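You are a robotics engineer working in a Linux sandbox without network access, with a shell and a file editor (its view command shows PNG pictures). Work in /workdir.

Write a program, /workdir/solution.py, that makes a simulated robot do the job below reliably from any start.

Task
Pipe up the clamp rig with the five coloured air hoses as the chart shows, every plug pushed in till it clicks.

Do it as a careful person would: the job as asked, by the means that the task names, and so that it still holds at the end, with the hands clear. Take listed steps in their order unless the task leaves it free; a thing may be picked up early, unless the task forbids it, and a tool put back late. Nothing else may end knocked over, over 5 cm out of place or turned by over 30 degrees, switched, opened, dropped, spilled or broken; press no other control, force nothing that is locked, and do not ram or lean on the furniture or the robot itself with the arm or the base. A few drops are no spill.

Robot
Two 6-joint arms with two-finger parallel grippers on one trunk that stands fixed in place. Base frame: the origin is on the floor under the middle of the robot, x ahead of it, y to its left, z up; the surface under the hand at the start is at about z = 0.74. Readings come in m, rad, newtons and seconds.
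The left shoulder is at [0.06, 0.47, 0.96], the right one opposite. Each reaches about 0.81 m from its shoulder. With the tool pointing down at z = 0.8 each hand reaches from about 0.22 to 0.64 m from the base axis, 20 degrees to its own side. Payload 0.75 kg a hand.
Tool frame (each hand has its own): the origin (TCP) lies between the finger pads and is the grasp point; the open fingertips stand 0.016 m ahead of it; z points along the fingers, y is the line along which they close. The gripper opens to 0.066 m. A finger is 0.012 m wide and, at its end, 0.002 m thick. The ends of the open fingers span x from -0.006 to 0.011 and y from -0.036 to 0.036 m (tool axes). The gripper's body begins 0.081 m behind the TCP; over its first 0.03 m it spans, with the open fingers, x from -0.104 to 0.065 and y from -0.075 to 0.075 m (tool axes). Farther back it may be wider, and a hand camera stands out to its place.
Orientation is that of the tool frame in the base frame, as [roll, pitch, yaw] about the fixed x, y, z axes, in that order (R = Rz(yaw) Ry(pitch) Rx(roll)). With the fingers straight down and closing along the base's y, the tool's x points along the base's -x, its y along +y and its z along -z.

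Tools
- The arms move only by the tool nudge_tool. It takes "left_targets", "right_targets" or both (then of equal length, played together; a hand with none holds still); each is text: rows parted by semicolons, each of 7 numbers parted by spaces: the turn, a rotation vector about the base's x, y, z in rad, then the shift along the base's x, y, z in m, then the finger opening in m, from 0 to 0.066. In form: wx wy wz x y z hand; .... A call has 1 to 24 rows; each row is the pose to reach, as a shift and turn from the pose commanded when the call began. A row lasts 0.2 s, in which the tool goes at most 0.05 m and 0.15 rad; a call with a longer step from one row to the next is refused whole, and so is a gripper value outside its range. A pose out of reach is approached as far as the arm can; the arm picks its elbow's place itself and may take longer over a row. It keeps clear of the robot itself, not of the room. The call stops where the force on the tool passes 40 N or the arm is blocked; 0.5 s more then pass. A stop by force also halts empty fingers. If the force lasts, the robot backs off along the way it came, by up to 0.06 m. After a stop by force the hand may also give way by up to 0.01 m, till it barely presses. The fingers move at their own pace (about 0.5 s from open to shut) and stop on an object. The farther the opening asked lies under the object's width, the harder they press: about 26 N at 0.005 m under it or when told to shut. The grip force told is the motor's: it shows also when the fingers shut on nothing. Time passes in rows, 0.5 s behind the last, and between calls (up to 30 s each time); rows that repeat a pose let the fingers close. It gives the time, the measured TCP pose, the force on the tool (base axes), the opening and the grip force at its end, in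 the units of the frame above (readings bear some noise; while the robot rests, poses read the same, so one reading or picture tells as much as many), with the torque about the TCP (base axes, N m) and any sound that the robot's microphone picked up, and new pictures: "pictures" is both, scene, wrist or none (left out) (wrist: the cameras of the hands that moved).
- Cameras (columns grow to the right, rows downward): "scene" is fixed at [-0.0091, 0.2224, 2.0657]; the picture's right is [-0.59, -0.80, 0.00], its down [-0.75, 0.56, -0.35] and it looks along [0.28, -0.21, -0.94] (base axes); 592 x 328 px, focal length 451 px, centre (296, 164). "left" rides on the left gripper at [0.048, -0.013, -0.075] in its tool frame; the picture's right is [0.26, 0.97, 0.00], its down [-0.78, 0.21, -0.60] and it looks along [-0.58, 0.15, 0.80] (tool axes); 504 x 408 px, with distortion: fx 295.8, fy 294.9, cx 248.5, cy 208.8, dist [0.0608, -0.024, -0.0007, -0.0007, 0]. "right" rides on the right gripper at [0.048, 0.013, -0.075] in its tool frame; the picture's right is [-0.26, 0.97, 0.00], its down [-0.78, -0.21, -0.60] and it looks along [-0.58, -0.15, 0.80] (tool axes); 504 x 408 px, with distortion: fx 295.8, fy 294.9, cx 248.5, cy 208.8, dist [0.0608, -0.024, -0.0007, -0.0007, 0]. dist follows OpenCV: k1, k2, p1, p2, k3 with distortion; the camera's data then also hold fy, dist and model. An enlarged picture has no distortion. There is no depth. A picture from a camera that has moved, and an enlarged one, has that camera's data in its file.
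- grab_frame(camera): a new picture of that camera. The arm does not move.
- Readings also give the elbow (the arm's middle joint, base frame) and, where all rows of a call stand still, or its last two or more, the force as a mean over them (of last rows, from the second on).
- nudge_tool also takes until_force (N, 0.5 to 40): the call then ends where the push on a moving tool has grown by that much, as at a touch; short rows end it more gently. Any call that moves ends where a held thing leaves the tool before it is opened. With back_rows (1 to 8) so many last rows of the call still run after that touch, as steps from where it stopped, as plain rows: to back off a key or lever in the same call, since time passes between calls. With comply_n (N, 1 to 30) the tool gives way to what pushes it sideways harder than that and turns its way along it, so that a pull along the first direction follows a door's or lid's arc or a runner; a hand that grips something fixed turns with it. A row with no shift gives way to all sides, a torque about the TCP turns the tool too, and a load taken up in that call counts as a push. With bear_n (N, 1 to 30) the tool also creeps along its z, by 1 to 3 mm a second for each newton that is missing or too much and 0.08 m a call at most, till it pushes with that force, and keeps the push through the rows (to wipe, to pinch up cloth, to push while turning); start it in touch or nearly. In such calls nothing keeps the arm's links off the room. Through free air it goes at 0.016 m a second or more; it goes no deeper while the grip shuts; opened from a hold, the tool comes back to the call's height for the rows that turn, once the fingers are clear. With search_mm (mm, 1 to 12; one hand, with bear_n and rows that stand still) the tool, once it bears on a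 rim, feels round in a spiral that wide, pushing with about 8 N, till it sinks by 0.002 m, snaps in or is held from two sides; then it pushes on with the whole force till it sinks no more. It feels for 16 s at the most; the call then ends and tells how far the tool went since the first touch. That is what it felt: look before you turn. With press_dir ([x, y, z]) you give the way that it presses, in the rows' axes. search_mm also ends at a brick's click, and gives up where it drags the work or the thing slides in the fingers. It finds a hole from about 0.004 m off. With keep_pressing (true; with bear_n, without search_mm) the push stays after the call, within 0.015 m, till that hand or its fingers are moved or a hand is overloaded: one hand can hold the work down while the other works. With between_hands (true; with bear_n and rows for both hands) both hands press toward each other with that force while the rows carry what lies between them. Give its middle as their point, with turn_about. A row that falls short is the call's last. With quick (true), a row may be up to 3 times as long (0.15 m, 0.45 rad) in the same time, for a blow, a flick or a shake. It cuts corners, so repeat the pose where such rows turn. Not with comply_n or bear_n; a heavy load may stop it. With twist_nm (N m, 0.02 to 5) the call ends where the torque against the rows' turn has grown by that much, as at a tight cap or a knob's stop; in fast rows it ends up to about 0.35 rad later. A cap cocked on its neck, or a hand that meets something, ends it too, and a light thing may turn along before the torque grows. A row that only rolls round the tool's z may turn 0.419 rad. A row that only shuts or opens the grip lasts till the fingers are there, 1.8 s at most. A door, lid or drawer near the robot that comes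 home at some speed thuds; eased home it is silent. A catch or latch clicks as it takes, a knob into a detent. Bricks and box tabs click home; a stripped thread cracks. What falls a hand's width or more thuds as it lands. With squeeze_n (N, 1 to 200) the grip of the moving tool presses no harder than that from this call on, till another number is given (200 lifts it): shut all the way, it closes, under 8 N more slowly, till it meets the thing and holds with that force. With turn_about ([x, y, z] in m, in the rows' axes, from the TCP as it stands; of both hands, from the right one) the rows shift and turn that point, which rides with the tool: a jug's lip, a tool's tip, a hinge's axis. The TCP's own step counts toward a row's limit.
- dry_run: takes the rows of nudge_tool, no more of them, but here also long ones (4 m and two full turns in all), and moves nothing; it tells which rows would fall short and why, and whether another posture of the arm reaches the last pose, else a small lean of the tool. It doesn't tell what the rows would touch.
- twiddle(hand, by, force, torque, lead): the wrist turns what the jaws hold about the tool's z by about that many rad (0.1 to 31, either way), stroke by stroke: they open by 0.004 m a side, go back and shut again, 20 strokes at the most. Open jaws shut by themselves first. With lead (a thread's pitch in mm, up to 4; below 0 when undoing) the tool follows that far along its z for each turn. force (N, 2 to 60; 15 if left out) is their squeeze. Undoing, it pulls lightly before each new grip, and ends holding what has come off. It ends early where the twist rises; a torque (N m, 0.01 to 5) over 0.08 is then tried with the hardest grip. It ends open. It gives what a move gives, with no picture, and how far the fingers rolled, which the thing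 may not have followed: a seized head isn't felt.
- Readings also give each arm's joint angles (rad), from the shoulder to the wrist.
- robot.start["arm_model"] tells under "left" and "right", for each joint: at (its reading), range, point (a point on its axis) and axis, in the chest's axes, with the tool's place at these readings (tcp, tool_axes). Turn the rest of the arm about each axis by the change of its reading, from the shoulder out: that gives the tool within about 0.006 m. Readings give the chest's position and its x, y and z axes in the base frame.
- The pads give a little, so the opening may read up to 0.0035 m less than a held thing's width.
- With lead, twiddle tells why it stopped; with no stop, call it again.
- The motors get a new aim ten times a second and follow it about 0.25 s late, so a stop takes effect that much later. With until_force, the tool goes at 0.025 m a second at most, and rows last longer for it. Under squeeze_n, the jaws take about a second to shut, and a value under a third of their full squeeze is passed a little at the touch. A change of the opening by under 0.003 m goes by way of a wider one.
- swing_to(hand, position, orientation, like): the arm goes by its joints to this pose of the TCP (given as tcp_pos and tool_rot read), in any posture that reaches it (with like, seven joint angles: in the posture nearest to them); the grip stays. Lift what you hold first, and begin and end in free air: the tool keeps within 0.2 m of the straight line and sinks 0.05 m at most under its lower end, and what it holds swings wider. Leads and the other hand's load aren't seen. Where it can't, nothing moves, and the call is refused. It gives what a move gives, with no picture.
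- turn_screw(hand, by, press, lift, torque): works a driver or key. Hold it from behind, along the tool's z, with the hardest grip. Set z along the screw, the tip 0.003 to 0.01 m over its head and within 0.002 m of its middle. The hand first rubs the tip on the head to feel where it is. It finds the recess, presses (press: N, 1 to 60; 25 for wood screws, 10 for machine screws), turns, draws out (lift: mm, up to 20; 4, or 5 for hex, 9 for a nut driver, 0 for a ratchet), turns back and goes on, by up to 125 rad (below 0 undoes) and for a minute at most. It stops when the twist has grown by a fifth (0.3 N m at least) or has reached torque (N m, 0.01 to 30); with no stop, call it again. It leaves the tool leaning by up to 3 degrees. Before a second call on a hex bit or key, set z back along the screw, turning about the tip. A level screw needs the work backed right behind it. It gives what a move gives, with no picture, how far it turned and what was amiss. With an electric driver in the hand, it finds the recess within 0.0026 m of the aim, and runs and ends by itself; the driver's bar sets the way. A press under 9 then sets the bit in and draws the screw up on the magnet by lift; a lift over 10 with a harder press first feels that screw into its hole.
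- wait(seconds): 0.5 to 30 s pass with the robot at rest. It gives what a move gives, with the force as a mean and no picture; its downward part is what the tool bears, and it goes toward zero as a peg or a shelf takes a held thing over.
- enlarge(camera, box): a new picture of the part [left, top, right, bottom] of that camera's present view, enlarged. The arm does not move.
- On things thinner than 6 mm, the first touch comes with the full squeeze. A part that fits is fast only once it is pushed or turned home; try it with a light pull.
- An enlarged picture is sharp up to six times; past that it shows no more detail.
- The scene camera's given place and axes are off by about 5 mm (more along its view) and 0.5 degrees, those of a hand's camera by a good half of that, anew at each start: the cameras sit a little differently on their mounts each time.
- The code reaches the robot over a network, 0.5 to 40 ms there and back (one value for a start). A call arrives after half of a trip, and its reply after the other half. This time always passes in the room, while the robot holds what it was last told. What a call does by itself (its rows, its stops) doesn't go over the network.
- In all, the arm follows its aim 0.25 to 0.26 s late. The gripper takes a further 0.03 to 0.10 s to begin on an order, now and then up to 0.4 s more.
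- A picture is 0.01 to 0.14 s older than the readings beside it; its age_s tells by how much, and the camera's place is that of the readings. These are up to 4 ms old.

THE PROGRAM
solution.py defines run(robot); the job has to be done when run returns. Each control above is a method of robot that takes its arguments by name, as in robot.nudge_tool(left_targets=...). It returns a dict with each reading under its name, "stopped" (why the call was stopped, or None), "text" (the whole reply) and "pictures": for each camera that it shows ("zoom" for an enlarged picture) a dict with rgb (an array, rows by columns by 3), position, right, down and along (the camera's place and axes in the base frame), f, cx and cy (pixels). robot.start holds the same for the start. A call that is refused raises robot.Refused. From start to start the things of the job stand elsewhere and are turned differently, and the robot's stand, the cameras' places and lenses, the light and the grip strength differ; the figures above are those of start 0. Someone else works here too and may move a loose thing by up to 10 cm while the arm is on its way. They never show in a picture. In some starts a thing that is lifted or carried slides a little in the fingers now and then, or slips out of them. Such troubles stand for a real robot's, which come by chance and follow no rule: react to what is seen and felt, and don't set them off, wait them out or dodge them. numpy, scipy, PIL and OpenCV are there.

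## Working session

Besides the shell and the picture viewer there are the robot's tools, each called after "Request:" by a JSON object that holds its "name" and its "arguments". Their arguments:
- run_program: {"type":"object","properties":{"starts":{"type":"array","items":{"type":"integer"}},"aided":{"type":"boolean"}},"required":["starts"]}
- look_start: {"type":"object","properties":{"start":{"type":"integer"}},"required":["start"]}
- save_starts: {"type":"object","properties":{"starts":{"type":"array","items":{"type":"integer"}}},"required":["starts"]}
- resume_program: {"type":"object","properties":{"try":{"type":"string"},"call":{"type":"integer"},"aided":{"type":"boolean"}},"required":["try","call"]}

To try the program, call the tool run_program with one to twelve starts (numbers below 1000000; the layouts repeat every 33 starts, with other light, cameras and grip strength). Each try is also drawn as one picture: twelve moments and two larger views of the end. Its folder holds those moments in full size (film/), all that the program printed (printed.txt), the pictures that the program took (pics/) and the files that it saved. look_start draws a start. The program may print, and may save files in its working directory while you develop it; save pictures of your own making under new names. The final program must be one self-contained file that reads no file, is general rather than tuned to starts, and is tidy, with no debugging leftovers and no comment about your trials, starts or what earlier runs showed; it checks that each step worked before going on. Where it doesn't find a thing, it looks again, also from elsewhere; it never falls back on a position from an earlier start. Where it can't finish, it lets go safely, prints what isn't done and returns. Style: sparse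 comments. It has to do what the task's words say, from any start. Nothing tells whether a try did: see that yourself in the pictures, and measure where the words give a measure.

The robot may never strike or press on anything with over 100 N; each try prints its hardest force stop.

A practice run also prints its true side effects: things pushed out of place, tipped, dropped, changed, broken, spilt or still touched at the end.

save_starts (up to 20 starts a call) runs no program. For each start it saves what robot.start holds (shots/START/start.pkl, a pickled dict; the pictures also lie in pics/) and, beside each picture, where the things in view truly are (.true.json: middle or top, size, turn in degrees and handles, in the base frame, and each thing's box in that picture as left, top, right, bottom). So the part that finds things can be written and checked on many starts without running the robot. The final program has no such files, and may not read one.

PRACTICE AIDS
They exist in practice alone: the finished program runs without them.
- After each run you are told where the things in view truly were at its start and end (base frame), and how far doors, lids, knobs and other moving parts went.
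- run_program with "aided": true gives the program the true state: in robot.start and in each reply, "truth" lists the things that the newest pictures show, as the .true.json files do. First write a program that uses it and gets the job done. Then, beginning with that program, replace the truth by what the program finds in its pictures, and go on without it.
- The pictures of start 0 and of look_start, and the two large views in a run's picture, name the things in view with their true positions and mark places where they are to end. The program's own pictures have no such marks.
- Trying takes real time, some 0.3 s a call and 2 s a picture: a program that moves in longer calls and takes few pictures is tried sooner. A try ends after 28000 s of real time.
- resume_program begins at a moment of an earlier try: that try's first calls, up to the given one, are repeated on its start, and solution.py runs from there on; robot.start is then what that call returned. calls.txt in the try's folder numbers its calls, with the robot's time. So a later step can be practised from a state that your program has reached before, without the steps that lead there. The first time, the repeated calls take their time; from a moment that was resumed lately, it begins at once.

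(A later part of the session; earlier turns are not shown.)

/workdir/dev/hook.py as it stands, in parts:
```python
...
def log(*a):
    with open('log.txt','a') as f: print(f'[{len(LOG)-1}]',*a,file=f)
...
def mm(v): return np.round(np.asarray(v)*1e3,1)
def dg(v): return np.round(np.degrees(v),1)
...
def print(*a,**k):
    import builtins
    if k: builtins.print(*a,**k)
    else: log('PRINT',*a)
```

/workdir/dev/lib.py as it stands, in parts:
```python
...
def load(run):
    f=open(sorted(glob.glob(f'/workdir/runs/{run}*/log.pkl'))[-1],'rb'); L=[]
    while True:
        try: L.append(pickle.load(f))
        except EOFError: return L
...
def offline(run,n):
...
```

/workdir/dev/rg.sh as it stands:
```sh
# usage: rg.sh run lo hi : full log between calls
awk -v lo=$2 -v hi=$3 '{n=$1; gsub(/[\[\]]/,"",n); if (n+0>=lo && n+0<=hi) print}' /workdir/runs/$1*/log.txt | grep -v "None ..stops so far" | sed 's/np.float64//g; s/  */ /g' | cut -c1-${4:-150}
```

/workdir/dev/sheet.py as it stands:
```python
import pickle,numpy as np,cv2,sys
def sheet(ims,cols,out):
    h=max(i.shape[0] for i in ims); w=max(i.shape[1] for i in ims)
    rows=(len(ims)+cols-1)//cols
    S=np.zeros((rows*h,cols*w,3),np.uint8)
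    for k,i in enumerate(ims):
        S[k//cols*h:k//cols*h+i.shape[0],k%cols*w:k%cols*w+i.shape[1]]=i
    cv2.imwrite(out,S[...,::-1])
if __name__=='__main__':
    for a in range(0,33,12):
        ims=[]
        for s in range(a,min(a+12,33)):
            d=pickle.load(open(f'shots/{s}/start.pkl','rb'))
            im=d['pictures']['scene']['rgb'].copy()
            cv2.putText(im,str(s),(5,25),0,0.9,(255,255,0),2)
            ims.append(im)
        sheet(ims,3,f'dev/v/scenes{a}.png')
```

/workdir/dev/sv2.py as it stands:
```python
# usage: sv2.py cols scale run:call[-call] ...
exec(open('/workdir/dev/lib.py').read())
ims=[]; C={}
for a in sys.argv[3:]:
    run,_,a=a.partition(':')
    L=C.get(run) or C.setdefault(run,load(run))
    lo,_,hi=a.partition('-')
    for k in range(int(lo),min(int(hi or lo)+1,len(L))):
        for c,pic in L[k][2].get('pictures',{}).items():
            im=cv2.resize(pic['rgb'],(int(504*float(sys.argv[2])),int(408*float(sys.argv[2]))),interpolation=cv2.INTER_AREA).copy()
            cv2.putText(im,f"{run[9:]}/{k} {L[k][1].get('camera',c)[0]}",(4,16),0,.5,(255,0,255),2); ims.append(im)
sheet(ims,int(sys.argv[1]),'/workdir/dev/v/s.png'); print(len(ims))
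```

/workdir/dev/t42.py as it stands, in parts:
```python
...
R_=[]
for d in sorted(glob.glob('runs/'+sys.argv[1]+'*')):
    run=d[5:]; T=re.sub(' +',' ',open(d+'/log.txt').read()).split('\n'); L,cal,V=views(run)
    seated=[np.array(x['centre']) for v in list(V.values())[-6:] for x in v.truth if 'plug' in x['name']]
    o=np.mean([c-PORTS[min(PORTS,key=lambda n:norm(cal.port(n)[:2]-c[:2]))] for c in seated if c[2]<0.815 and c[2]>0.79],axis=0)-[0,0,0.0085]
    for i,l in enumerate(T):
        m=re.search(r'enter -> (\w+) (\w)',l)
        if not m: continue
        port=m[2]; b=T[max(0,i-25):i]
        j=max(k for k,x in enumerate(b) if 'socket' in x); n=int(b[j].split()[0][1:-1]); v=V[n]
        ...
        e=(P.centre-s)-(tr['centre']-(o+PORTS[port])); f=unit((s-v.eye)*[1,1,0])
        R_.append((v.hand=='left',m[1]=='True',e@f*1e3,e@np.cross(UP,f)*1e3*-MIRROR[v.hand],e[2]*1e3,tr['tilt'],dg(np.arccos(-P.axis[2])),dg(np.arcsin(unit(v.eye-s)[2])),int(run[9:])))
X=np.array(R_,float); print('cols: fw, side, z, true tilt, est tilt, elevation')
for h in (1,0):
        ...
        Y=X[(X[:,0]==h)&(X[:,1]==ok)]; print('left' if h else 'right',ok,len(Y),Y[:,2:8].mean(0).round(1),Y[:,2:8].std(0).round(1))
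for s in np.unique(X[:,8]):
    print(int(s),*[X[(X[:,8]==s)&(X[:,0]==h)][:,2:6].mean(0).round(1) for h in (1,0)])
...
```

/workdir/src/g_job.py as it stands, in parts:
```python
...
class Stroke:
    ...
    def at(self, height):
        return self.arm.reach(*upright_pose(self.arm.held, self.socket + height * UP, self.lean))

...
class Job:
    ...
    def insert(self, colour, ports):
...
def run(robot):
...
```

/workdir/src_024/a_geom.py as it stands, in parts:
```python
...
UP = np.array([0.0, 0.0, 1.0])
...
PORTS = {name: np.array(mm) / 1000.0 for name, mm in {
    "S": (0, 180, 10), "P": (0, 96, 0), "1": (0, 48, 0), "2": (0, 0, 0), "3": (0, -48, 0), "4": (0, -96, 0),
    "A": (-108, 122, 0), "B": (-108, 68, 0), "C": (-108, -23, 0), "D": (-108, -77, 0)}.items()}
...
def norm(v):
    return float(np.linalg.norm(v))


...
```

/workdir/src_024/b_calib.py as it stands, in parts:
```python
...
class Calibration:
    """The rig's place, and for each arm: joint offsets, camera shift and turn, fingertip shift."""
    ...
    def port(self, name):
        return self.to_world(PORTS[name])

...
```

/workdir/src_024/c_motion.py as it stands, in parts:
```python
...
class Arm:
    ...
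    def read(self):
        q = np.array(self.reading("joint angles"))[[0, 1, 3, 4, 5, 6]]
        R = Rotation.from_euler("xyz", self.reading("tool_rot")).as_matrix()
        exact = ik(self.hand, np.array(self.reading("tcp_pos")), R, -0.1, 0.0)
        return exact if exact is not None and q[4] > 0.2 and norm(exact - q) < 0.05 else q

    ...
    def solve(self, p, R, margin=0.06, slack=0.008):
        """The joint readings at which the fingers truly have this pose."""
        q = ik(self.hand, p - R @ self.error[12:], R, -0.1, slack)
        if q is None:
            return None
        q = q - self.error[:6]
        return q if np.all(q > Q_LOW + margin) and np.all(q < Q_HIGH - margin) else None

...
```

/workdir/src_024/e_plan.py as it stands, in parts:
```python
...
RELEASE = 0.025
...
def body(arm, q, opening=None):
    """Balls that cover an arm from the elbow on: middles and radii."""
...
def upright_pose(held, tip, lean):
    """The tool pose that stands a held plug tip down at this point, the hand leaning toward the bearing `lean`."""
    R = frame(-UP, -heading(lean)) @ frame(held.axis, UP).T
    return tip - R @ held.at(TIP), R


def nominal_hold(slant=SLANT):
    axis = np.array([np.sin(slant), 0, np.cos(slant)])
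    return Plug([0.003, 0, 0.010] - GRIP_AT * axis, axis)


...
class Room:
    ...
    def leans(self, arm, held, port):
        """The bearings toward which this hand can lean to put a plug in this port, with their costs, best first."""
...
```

View /workdir/dev/v/s.png

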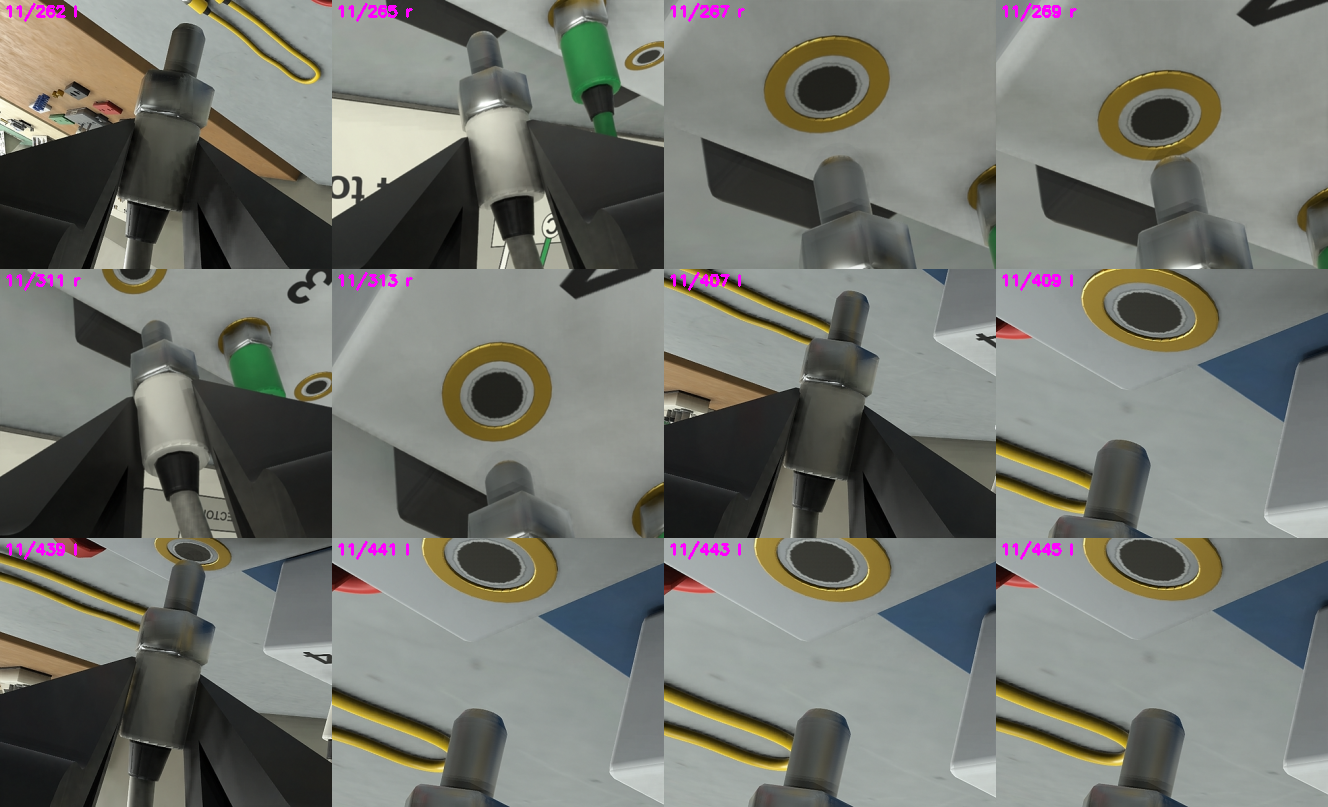

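```bash
cd /workdir; python3 - <<'E'
import re,glob
for d in sorted(glob.glob('/workdir/runs/025*')):
    T=[re.sub(' +',' ',l) for l in open(d+'/log.txt')]; out=[]; first=True; cur=None
    for l in T:
        m=re.search(r'tip (dab )?\[(.*?)\]',l)
        if 'tip dab' in l:
            cur=[m[2].split()[2]] if first else None
            if first: out.append(cur)
            first=False
        elif 'tip run' in l or 'held' in l: cur=None
        elif m and cur is not None: cur.append(m[2].split()[2])
        m=re.search(r'enter -> (\w+) (\w)',l)
        if m: out[-1].insert(0,m[2]); first=True; cur=None
    print(d[18:],' | '.join(' '.join(o) for o in out if o[0]!='D'))
E
```

```text
start11 3 -2.2 -5.6 | 3 -3.7 -5.1 | C -1.3 -2.8 -2.9 -5.2 | C -3.3 -6.3 | 4 -1.3 -1.6 -1.7 -1.9 | 4 -0.5 -0.6 -0.8 -1.1 | 4 -1.2 -1.3 -1.3 -1.4
start17 3 -3.7 -5.8 | 3 -0.8 -3.7 -5.5 | C -2.6 -4. -4.1 -5.7 | C -2.8 -4.8 -5.5 | C 0.9 0.9 | C -2. -2.6 -4.8 -4.9 -5.4 | C -2.4 -5. | 4 -0.2 -0.4 | 4 -2.8 -5.1
start22 3 -3.5 -5.3 | 3 -3. -3.6 -5.2 | C -0.1 -2.6 -3.1 -5.1 | C 0.1 -0.1 | C -2.9 -5.1 | C -0.1 -2.8 -2.9 -3.9 -4.8 -5.2 | C -1.1 -3.4 -4.1 -4.3 -5.1 | 4 -3.8 -4.4 -7. | 4 -3.6 -6.1
start27 3 -3.4 -5.9 | 3 -3.2 -5.4 | C -1.1 -2.8 -2.9 -5.2 | C -2.7 -3.9 -4.6 -6.2 | C -3. -5.2 | C -0.1 -0.2 | C -2. -3.1 -3.3 -5.5 | 4 -1.1 -1.3 -1.2 -1.2 | 4 -3.6 -5. -6.6
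start30 3 -0.6 -0.9 -1. -1. | 3 -2.3 -3.2 -3.5 -5.6 | C -2.8 -3.3 -5.5 | C -2.8 -3.9 -5.1 | 4 -1. -4.3 -6. | 4 -2.5 -3.4 -3.8 -5.9
start8 3 -4.3 -4.9 -6.6 | 3 -1.4 -1.8 -4.5 -6.1 | C -3. -3.8 -4. -6. | C -4.2 -6.1 | C -3.4 -5.4 | C -2.9 -4.5 -5.7 | C -0.9 -2.7 -2.7 -4. -5.3 | 4 -1. -1.2 -1.3 -1.4 | 4 -2.8 -3. -3.2 -3.2 | 4 -4.6 -5.6
```

```bash
cd /workdir; python3 - <<'E'
s=open('dev/t42.py').read()
s=s.replace("int(run[9:])))","int(run[9:]),'SP1234ABCD'.index(port)))").replace("glob.glob('runs/'+sys.argv[1]+'*')","glob.glob('runs/'+sys.argv[1]+'*')")
s=s[:s.index('for s in np.unique')]+'''for k,p in enumerate('SP1234ABCD'):
    Y=X[X[:,9]==k]; print(p,len(Y),Y[:,1].mean().round(2),Y[:,2:8].mean(0).round(1),Y[:,2:8].std(0).round(1))
'''
open('dev/t43.py','w').write(s)
E
python3 dev/t43.py '02[34]' 2>&1 | tail -15
```

```text
cols: fw, side, z, true tilt, est tilt, elevation
left 1 41 [-0.2 -0.1 -0.8  1.3  0.3 31.7] [0.5 0.4 0.5 0.9 0.2 3.3]
left 0 11 [ 0.8  0.1 -0.6  3.3  0.3 26.1] [1.  0.5 0.4 2.  0.2 7.6]
right 1 66 [-0.3 -0.1 -0.6  1.5  0.3 31.4] [0.5 0.6 0.5 1.  0.2 5.1]
right 0 1 [-2.3  1.2 -1.2  8.   0.1 26.6] [0. 0. 0. 0. 0. 0.]
S 12 0.83 [ 0.2 -0.2 -0.7  1.3  0.3 32.6] [0.4 0.3 0.5 0.8 0.1 2.8]
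P 10 1.0 [-0.5 -0.2 -0.6  1.5  0.2 29.7] [0.6 0.7 0.3 0.8 0.2 5.4]
1 12 1.0 [-0.1 -0.2 -0.5  1.4  0.3 33.4] [0.5 0.6 0.5 0.9 0.1 6.3]
2 14 1.0 [-0.5 -0.4 -0.6  1.3  0.4 31.8] [0.4 0.7 0.4 0.9 0.2 2.4]
3 13 1.0 [-0.4 -0.1 -0.5  1.8  0.3 31.5] [0.5 0.4 0.5 1.  0.1 4.6]
4 10 1.0 [-0.3  0.  -0.7  1.5  0.3 29.2] [0.2 0.2 0.4 0.7 0.2 5.7]
A 13 0.92 [-0.2  0.1 -0.8  1.6  0.3 31.7] [0.4 0.3 0.4 1.1 0.1 3.8]
B 14 0.79 [-0.  -0.2 -0.9  2.   0.3 29.6] [1.1 0.4 0.4 2.  0.2 5.3]
C 9 0.89 [-0.6 -0.1 -0.8  1.2  0.2 30.9] [0.5 0.3 0.4 0.8 0.1 3.2]
D 12 0.58 [ 0.1  0.4 -0.7  2.8  0.3 28.6] [1.1 0.5 0.5 2.2 0.2 7.2]
```

```bash
cd /workdir; python3 - <<'E'
s=open('dev/t43.py').read()
s=s.replace("for i,l in enumerate(T):\n        m=re.search(r'enter -> (\\w+) (\\w)',l)\n        if not m: continue\n        port=m[2]; b=T[max(0,i-25):i]",
"for i,l in enumerate(T):\n        m=re.search(r'enter -> (\\w+) (\\w)',l)\n        if not m: continue\n        port=m[2]; b=T[max(0,i-55):i]")
s=s.replace("        R_.append((v.hand=='left',m[1]=='True',","        dabs=[x for x in b[j:] if 'dab' in x]; runs=[x for x in b[j:b.index(dabs[0])] if 'run' in x]\n        if port!='D' and len(dabs)>1: print(run[9:],n,port,len(dabs),'fw,side,z',mm([e@f,e@np.cross(UP,f),e[2]]),'tilt',tr['tilt'],'sl',dg(sl),'f',f[:2].round(2),runs[-1].split('run')[1][:18],dabs[0].split('dab')[1])\n        R_.append((v.hand=='left',len(dabs)==1 and m[1]=='True',")
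s=s.replace("seated=[np.array(x['centre']) for v in list(V.values())[-6:]","seated=[np.array(x['centre']) for v in list(V.values())[-9:]").replace("c[2]<0.815 and c[2]>0.79","c[2]<0.8015 and c[2]>0.79")
s=s[:s.index('for k,p in enumerate')]
open('dev/t44.py','w').write(s)
E
python3 dev/t44.py 025 2>&1 | tail -25
```

```text
11 269 4 4 fw,side,z [-0.3  1.1 -1.1] tilt 1 sl 43.8 f [0.67 0.74]  [-0.2 0.4 2.7] 3.  [ 1.6 1. -1.3]
11 313 4 4 fw,side,z [-0.8 -0.   0.2] tilt 0 sl 27.3 f [0.69 0.73]  [0.8 0.2 3.4] 3.0  [ 1.3 1.4 -0.5]
11 348 4 4 fw,side,z [-0.5  0.  -0.4] tilt 3 sl 17.4 f [0.71 0.71]  [ 0.3 -0.2 5.2] 3  [ 1.8 0.4 -1.2]
17 306 4 2 fw,side,z [-0.2 -0.4  0.2] tilt 1 sl 44.1 f [0.6 0.8]  [-0.3 -0.6 3. ] 3  [ 1.6 1.2 -0.2]
27 190 C 4 fw,side,z [-0.5 -0.4  0.9] tilt 1 sl 22.3 f [ 0.29 -0.96]  [ 0.4 -0.4 0.4] 3  [ 1. -2.2 -0.1]
27 277 4 2 fw,side,z [-0.2  0.4 -0.4] tilt 2 sl 62.9 f [0.74 0.67]  [ 0.4 -0.5 3.4] 3  [ 0.5 2.7 -1.1]
30 84 3 2 fw,side,z [-0.4  0.7 -0.7] tilt 1 sl 50.3 f [0.6 0.8]  [0.4 0.8 4.7] 3.0  [ 1.4 1.7 -0.6]
8 337 4 4 fw,side,z [ 0.4 -0.2 -0.4] tilt 1 sl 49.0 f [0.73 0.68]  [ 0.5 -0.1 3.1] 3  [ 1.9 0.9 -1. ]
8 385 4 4 fw,side,z [ 0.3  0.4 -2.5] tilt 13 sl 50.5 f [0.73 0.68]  [-0.3 -0.5 2.3] 3  [-0. 0.4 -2.8]
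cols: fw, side, z, true tilt, est tilt, elevation
left 1 17 [-0.6 -0.2 -0.3  1.5  0.4 38.8] [0.4 0.3 0.5 1.  0.2 8.9]
left 0 5 [-0.3 -0.1 -0.6  0.8  0.4 34.5] [ 0.3  0.3  0.8  0.4  0.3 10.6]
right 1 19 [-0.1 -0.2 -0.5  1.7  0.2 35. ] [0.4 0.3 0.4 0.8 0.1 8.1]
right 0 8 [-0.2 -0.3 -0.6  2.8  0.2 38. ] [ 0.4  0.5  0.8  4.   0.2 10.7]
```

```bash
cd /workdir; sh dev/rg.sh 024_start17 708 750 150 | grep "held\|socket\|share\|run" | sed 's/tip //; s/|.*err/err/' | cut -c1-100; grep -c "socket None" runs/02[34]*/log.txt | tr '\n' ' '; python3 dev/sv2.py 4 0.66 024_start17:708-745
```

```text
[708] held right [14.6 -0.6 42.6] slant 36.6 y -0.4 s=0.58 w=13.2 err [2.9 8.1 1.4] ttilt 2
[710] held right [19.5 -2.9 38.7] slant 43.7 y -3.0 s=0.60 w=13.2 err [ 1.4 4.1 -2.2] ttilt 20
[712] held right [27.7 0.5 29.7] slant 54.6 y 0.3 s=0.52 w=13.2 err [-4.8 -1.8 0.1] ttilt 14
[713] run [ 2.1 0.6 14.1] 10.0 lag [ -6. 2. -11. 14. 10. -25.]
[714] socket None
[715] run [0.5 0. 7.5] 8.0 lag [ -5. 1. -12. 5. 9. -15.]
[716] socket None
[717] run [1.2 0.1 6. ] 6.0 lag [ -4. -0. -10. 7. 7. -17.]
[718] socket None
[719] run [0.8 0.4 4.3] 3.0 lag [ -4. 0. -9. 9. 6. -18.]
[720] run [-0.2 0.1 3.3] 3.0 lag [ -4. 0. -9. 10. 6. -18.]
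[728] reply nudge_tool stopped in row 2 (right hand): it sank and bears again, or is held from two s
[731] held right [11.1 -1.5 44. ] slant 36.1 y -1.2 s=0.46 w=13.2 err [ 4.9 10.1 1.6] ttilt 7
[734] held right [27.3 0.8 27.7] slant 57.7 y 0.6 s=0.64 w=13.3 err [-5.4 -1.2 0.2] ttilt 22
[736] held right [27.1 0.3 27.9] slant 57.3 y 0.2 s=0.58 w=13.3 err [-5.1 -2. -1.2] ttilt 0
[737] run [ 2.5 0.9 12.2] 10.0 lag [ -2. -3. -13. -1. 6. -6.]
[738] socket None
[739] run [ 0.7 -0.3 8.5] 8.0 lag [ -1. -2. -11. 7. 7. -14.]
[740] socket None
[741] run [0.4 0.8 6.5] 6.0 lag [ -2. -2. -12. 1. 7. -8.]
[742] socket None
[743] run [ 0.5 -0.1 4.1] 3.0 lag [ -1. -2. -12. 1. 4. -7.]
[750] reply nudge_tool stopped in row 2 (right hand): it sank and bears again, or is held from two s
runs/023_start0/log.txt:2 runs/023_start15/log.txt:3 runs/023_start20/log.txt:3 runs/023_start27/log.txt:1 runs/023_start3/log.txt:3 runs/023_start8/log.txt:1 runs/024_start0/log.txt:2 runs/024_start11/log.txt:4 runs/024_start17/log.txt:9 runs/024_start22/log.txt:2 runs/024_start27/log.txt:0 runs/024_start30/log.txt:0 runs/024_start5/log.txt:0 runs/024_start8/log.txt:3 12
```

View /workdir/dev/v/s.png

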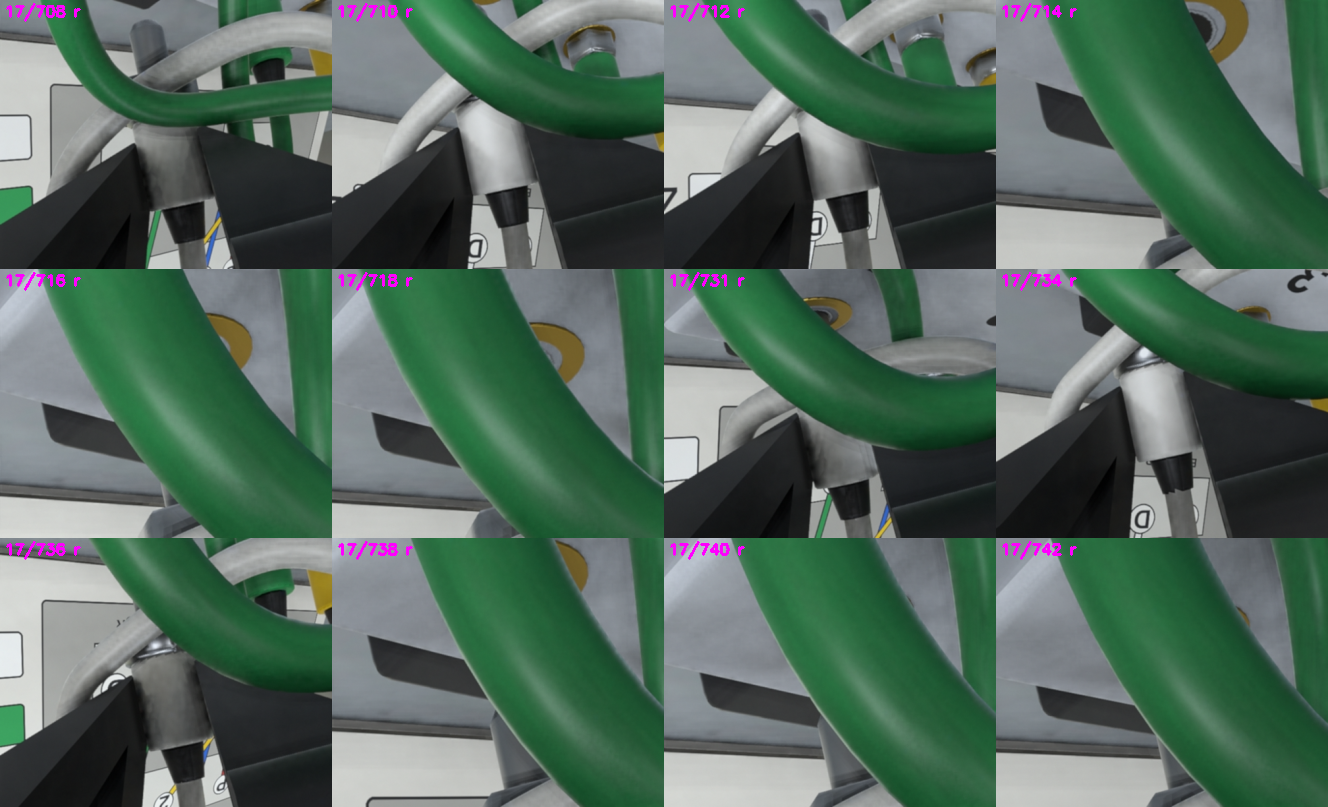

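```bash
cd /workdir; cat > dev/zline.py <<'E'
# seated plugs that are later seen tilted or raised
exec(open('/workdir/dev/lib.py').read())
import re
for d in sorted(glob.glob('/workdir/runs/'+sys.argv[1]+'*')):
    run=os.path.basename(d); L=load(run); rig=pickle.load(open(d+'/cal.pkl','rb'))[0]; cal=Calibration(); cal.rig=rig
    since={}
    for m in re.finditer(r'\[(\d+)\] +push -> True (\w)',open(d+'/log.txt').read()): since[m[2]]=int(m[1])+3
    out=[]; worst={}; last={}
    for i,(n,k,r) in enumerate(L):
        if r.get('heard') and 'snap' not in r['heard']: out.append(f"[{i} {r['heard']}]")
        for t in (r.get('truth') or []) if r.get('pictures') else []:
            if 'plug' not in t['name']: continue
            for p in PORTS:
                c=np.array(t['centre'])-cal.port(p)
                if i>since.get(p,1e9) and norm(c[:2])<0.012 and 0<c[2]<0.02:
                    last[p]=round((t['centre'][2]-PORTS[p][2])*1e3)-800
                    worst[p]=max(worst.get(p,(0,0)),(t.get('tilt',0),i))
    print(run,*out,'z',''.join(str(last.get(p,'?')) for p in PORTS),*[f'{p}:{w[0]}@{w[1]}' for p,w in worst.items() if w[0]>4])
E
python3 dev/zline.py '02[34]'
```

```text
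023_start0 [325 pop] z ??????????
023_start15 z 100000010?
023_start20 [62 thud] z 1100011100
023_start27 [438 thud] z 101101000? 4:6@681
023_start3 z 2000001110
023_start8 [531 thud] z 101013001?
024_start0 z ??????????
024_start11 z 0000001011 C:5@555
024_start17 z 1000111111
024_start22 z 1010000011
024_start27 z 1?11101011
024_start30 z 1100100000
024_start5 z 0000110100
024_start8 z 0000001011
```

```bash
cd /workdir; cat > dev/zl2.py <<'E'
exec(open('/workdir/dev/lib.py').read())
run,p=sys.argv[1:3]; d=glob.glob('/workdir/runs/'+run+'*')[0]; L=load(run); cal=Calibration(); cal.rig=pickle.load(open(d+'/cal.pkl','rb'))[0]; last=None
for i,(n,k,r) in enumerate(L):
    for t in (r.get('truth') or []) if r.get('pictures') else []:
        c=np.array(t['centre'])-cal.port(p)
        if 'plug' in t['name'] and norm(c[:2])<0.014 and 0<c[2]<0.02:
            key=(t['centre'][2],t.get('tilt'),t['foot_top_z'][0])
            if key!=last: print(i,key,end='; '); last=key
print()
E
python3 dev/zl2.py 023_start8 4; grep "push ->\|PRINT\|== ('insert\|thud" runs/023_start8/log.txt | tail -12 | cut -c1-120; python3 dev/zl2.py 023_start3 S;  grep "push ->\|PRINT" runs/023_start3/log.txt | head -5 | cut -c1-120
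```

```text
533 (0.803, 3, 0.783); 601 (0.803, 2, 0.783); 614 (0.803, 3, 0.783); 
[390] == ('insert', ['green', ['C']]) t 646.5 cpu 143
[410]   push -> True C [ -2.7   1.5 -11.4] [4.6, -3.1, 15.2] 5
[430] PRINT white hose: the plug in the left hand has to be laid down better
[487] == ('insert', ['white', ['4', 'D']]) t 845.0 cpu 227
[509]   push -> True 4 [ -2.   -1.6 -13.4] [2.0, 1.5, 13.9] 5
[514] PRINT white hose: a move was stopped: stopped in row 7 (right hand): the force on the tool passed its limit at 40 
[519] PRINT white hose: a move was stopped: stopped in row 5 (right hand): the force on the tool passed its limit at 40 
[523] PRINT white hose: a move was stopped: stopped in row 18 (left hand): the held thing left the tool; the commanded p
[531]    reply nudge_tool None ['the right wrist leant on something, up to 5 N', 'heard: thud']
[559] PRINT white hose: the white plug is no longer where it was
[607] PRINT white hose: the plug in the right hand has to be laid down better
[652] PRINT white hose: no loose white plug was found
127 (0.813, 2, 0.792); 143 (0.812, 3, 0.791); 477 (0.812, 2, 0.791); 
[95]   push -> True P [ -0.6  -3.  -13.6] [7.3, 7.6, 11.9] 5
[122]   push -> False S [ -7.2   0.8 -18. ] [10.6, -5.9, 27.5] 11
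[122] PRINT red hose: the plug in the left hand didn't click into port S
[138]   push -> True S [ -2.  -0. -13.] [9.8, -6.0, 16.6] 4
[207]   push -> True 1 [ -3.4  -0.9 -13.2] [1.8, 1.4, 14.3] 5
```

```bash
cd /workdir; for a in "024_start5 486 563" "024_start11 556 632" "024_start30 527 653"; do echo "# $a"; sh dev/rg.sh $a 150 | grep "find white 2\|take\|PRINT\|put_down\|share\|push ->" | sed 's/tip //' | cut -c1-110; done; python3 dev/sv2.py 4 0.66 024_start5:500-522 024_start11:572-592 024_start30:545-562
```

```text
# 024_start5 486 563
[486] PRINT white hose: the left arm can't reach that far
[486] PRINT white hose: the plug in the left hand can't be brought to its port
[486] put_down left 14.3
[516] find white 2 | [ 353.2 -193.4 761.8] tilt 17 az -149 s=0.64 err [ 0.2 -2.4 1.8] ttilt 17 | [ 422.6 -186.
[516] take right side [-0.83 0.53 0.16] 50.0
[527] share [('right', 'D', (-108.9))]
[548] push -> True D [ -0.7 -0.8 -12.6] [-1.9, -0.6, 14.8] 5
[563] PRINT All five hoses have clicked in at both ends.
# 024_start11 556 632
[556] PRINT white hose: the left arm can't reach that far
[556] PRINT white hose: the plug in the left hand can't be brought to its port
[556] put_down left 13.6
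[586] find white 2 | [ 403. -108.1 759.7] tilt 26 az 168 s=0.72 err [-1. -2.1 0.7] ttilt 26 | [ 423.5 -178.3 8
[586] take right side [-0.91 -0.04 0.42] 56.0
[597] share [('right', 'D', (-167.6))]
[617] push -> True D [ -3.4 -1.2 -13.3] [6.9, 2.3, 14.7] 6
[632] PRINT All five hoses have clicked in at both ends.
# 024_start30 527 653
[527] PRINT white hose: the left arm can't reach that far
[527] PRINT white hose: the plug in the left hand can't be brought to its port
[527] put_down left 13.4
[556] find white 2 | [ 480.8 -189. 800.3] tilt 33 az -158 s=0.52 err [ 2.8 -8. -0.7] ttilt 31 | [ 520.8 -188.6
[556] take right side [-0.51 -0.74 0.44] 50.0
[564] PRINT white hose: the plug in the right hand is not held
[564] put_down right 0.0
[592] find white 2 | [552.2 -34.5 814.1] tilt 110 az -9 s=0.27 err [ 34.2 146.5 14.1] ttilt 2 | [515.4 10.7 79
[597] find white 2 | [493.5 30.3 792.2] tilt 139 az 139 s=0.31 err [ 22.5 206.3 4.2] ttilt 33 | [529.7 -53.4 7
[602] find white 2 | [ 472.8 -184.1 787.9] tilt 34 az -166 s=0.61 err [ 1.8 -8.1 -0.1] ttilt 33 | [ 425. -148.
[602] take right side [-0.58 -0.66 0.47] 50.0
[619] share [('right', 'D', (-164.6))]
[638] push -> True D [ -0.8 -0.4 -12.1] [2.4, -1.5, 13.8] 4
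[653] PRINT All five hoses have clicked in at both ends.
27
```

```bash
cd /workdir; cat > dev/t50.py <<'E'
exec(open('/workdir/dev/lib.py').read())
for run in ('024_start27','024_start8','024_start11','023_start20','023_start3'):
    d=glob.glob('runs/'+run)[0]; n=min(int(re.search(r'state(\d+)',f)[1]) for f in glob.glob(d+'/state*.pkl')) if (re:=__import__('re')) else 0
    job=offline(run,n); room=job.room; room.seated={}; out=[]
    for h,p,c in (('right','P','r'),('left','S','r'),('right','1','b'),('left','B','b'),('right','2','y'),('left','A','y'),('right','3','g'),('left','C','g'),('right','4','w'),('left','D',0),('right','D','w')):
        arm=job.arms[h]; Ls=room.leans(arm,nominal_hold(),p)
        def gap(l): return room.gap(body(arm,arm.solve(*upright_pose(nominal_hold(),job.cal.port(p)-0.014*UP,l)),RELEASE))
        out.append(f"{h[0]}{p}:{len(Ls)}"+(f"/{dg(Ls[0][1]):.0f}/{gap(Ls[0][1])*1e3:.0f}/{max(gap(l) for _,l in Ls)*1e3:.0f}/{Ls[0][0]:.1f}" if Ls else ''))
        if c: room.seated[p]=c
    print(run,mm(job.cal.rig[:2]).round(),*out)
E
python3 dev/t50.py
```

```text
024_start27 [468. -82.] rP:23/-155/9/9/0.1 lS:28/112/9/9/0.1 r1:29/-108/9/9/0.1 lB:28/97/9/9/0.1 r2:29/-112/9/9/0.1 lA:28/100/9/9/0.1 r3:28/-115/9/9/0.1 lC:14/168/9/9/0.5 r4:29/-125/9/9/0.1 lD:11/156/9/9/2.3 rD:31/-154/9/9/0.1
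024_start8 [525. -88.] rP:18/-159/9/9/0.1 lS:29/121/9/9/0.1 r1:22/-112/9/9/0.1 lB:28/106/9/9/0.1 r2:26/-116/9/9/0.1 lA:30/109/9/9/0.1 r3:27/-119/9/9/0.1 lC:13/162/9/9/0.7 r4:26/-123/9/9/0.1 lD:8/144/1/1/3.7 rD:31/-164/9/9/0.1
024_start11 [568. -87.] rP:15/-157/9/9/0.1 lS:22/118/9/9/0.1 r1:17/-115/9/9/0.1 lB:22/104/9/9/0.1 r2:22/-118/9/9/0.1 lA:28/108/9/9/0.1 r3:25/-122/9/9/0.1 lC:9/160/9/9/1.2 r4:26/-126/9/9/0.1 lD:0 rD:27/-168/9/9/0.1
023_start20 [520.  16.] rP:5/-128/9/9/0.8 lS:28/124/9/9/0.1 r1:15/-151/9/9/0.3 lB:30/108/9/9/0.1 r2:18/-108/9/9/0.1 lA:30/157/9/9/0.1 r3:21/-111/9/9/0.1 lC:22/166/9/9/0.2 r4:26/-115/9/9/0.1 lD:22/174/9/9/0.7 rD:28/-156/9/9/0.1
023_start3 [464. -37.] rP:17/-152/9/9/0.1 lS:28/116/9/9/0.1 r1:22/-155/9/9/0.1 lB:28/99/9/9/0.1 r2:28/-108/9/9/0.1 lA:30/103/9/9/0.1 r3:28/-111/9/9/0.1 lC:19/169/9/9/0.3 r4:28/-115/9/9/0.1 lD:16/162/9/9/1.1 rD:30/-155/9/9/0.1
```

```bash
cd /workdir; python3 - <<'E'
s=open('dev/t42.py').read()
s=s.replace("        R_.append(","        if m[1]=='False':\n            at=np.array(re.search(r'\\[([^\\]]*)\\]',l.split('False')[1])[1].split(),float); print(run[2:3],run[9:],port,'h',at[2],'read fw,side',round(at@f,1),round(at@np.cross(UP,f),1),'err fw,side,z',mm([e@f,e@np.cross(UP,f),e[2]]),'tilt',tr['tilt'],'sl',dg(sl))\n        R_.append(",1)
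s=s[:s.index('X=np.array')]
open('dev/t45.py','w').write(s)
E
python3 dev/t45.py '02[34]' 2>&1 | tail -25
```

```text
3 3 D h -4.8 read fw,side 3.6 2.3 err fw,side,z [-2.3 -1.2 -1.2] tilt 8 sl 58.7
4 11 B h 0.8 read fw,side 1.0 -0.1 err fw,side,z [ 3.  -0.2 -1. ] tilt 8 sl 59.1
4 11 B h 0.8 read fw,side 0.5 -0.6 err fw,side,z [ 0.9  0.1 -0.9] tilt 4 sl 69.5
4 11 A h 0.3 read fw,side 1.4 0.8 err fw,side,z [ 0.4 -0.1 -1.2] tilt 3 sl 56.2
4 17 S h -0.9 read fw,side -0.6 -0.4 err fw,side,z [ 0.8  0.3 -0.1] tilt 2 sl 49.4
4 17 D h -0.3 read fw,side -0.3 -0.3 err fw,side,z [ 0.8  1.2 -0.3] tilt 2 sl 73.1
4 22 D h -0.5 read fw,side -1.4 -1.9 err fw,side,z [ 2.5  0.5 -0.3] tilt 6 sl 61.4
4 22 D h -0.7 read fw,side -0.5 -0.0 err fw,side,z [ 0.3 -0.4 -0.5] tilt 3 sl 69.9
4 27 S h -0.8 read fw,side -0.2 0.0 err fw,side,z [ 0.1 -0.3 -0.2] tilt 2 sl 49.6
4 27 B h -0.8 read fw,side 0.0 0.0 err fw,side,z [ 0.6 -0.7 -0.4] tilt 3 sl 50.3
4 30 C h -0.4 read fw,side -1.7 0.0 err fw,side,z [-0.  -0.3 -1. ] tilt 2 sl 50.1
4 5 D h -1.5 read fw,side -0.4 -0.6 err fw,side,z [-0.8  0.4 -1. ] tilt 1 sl 42.5
```

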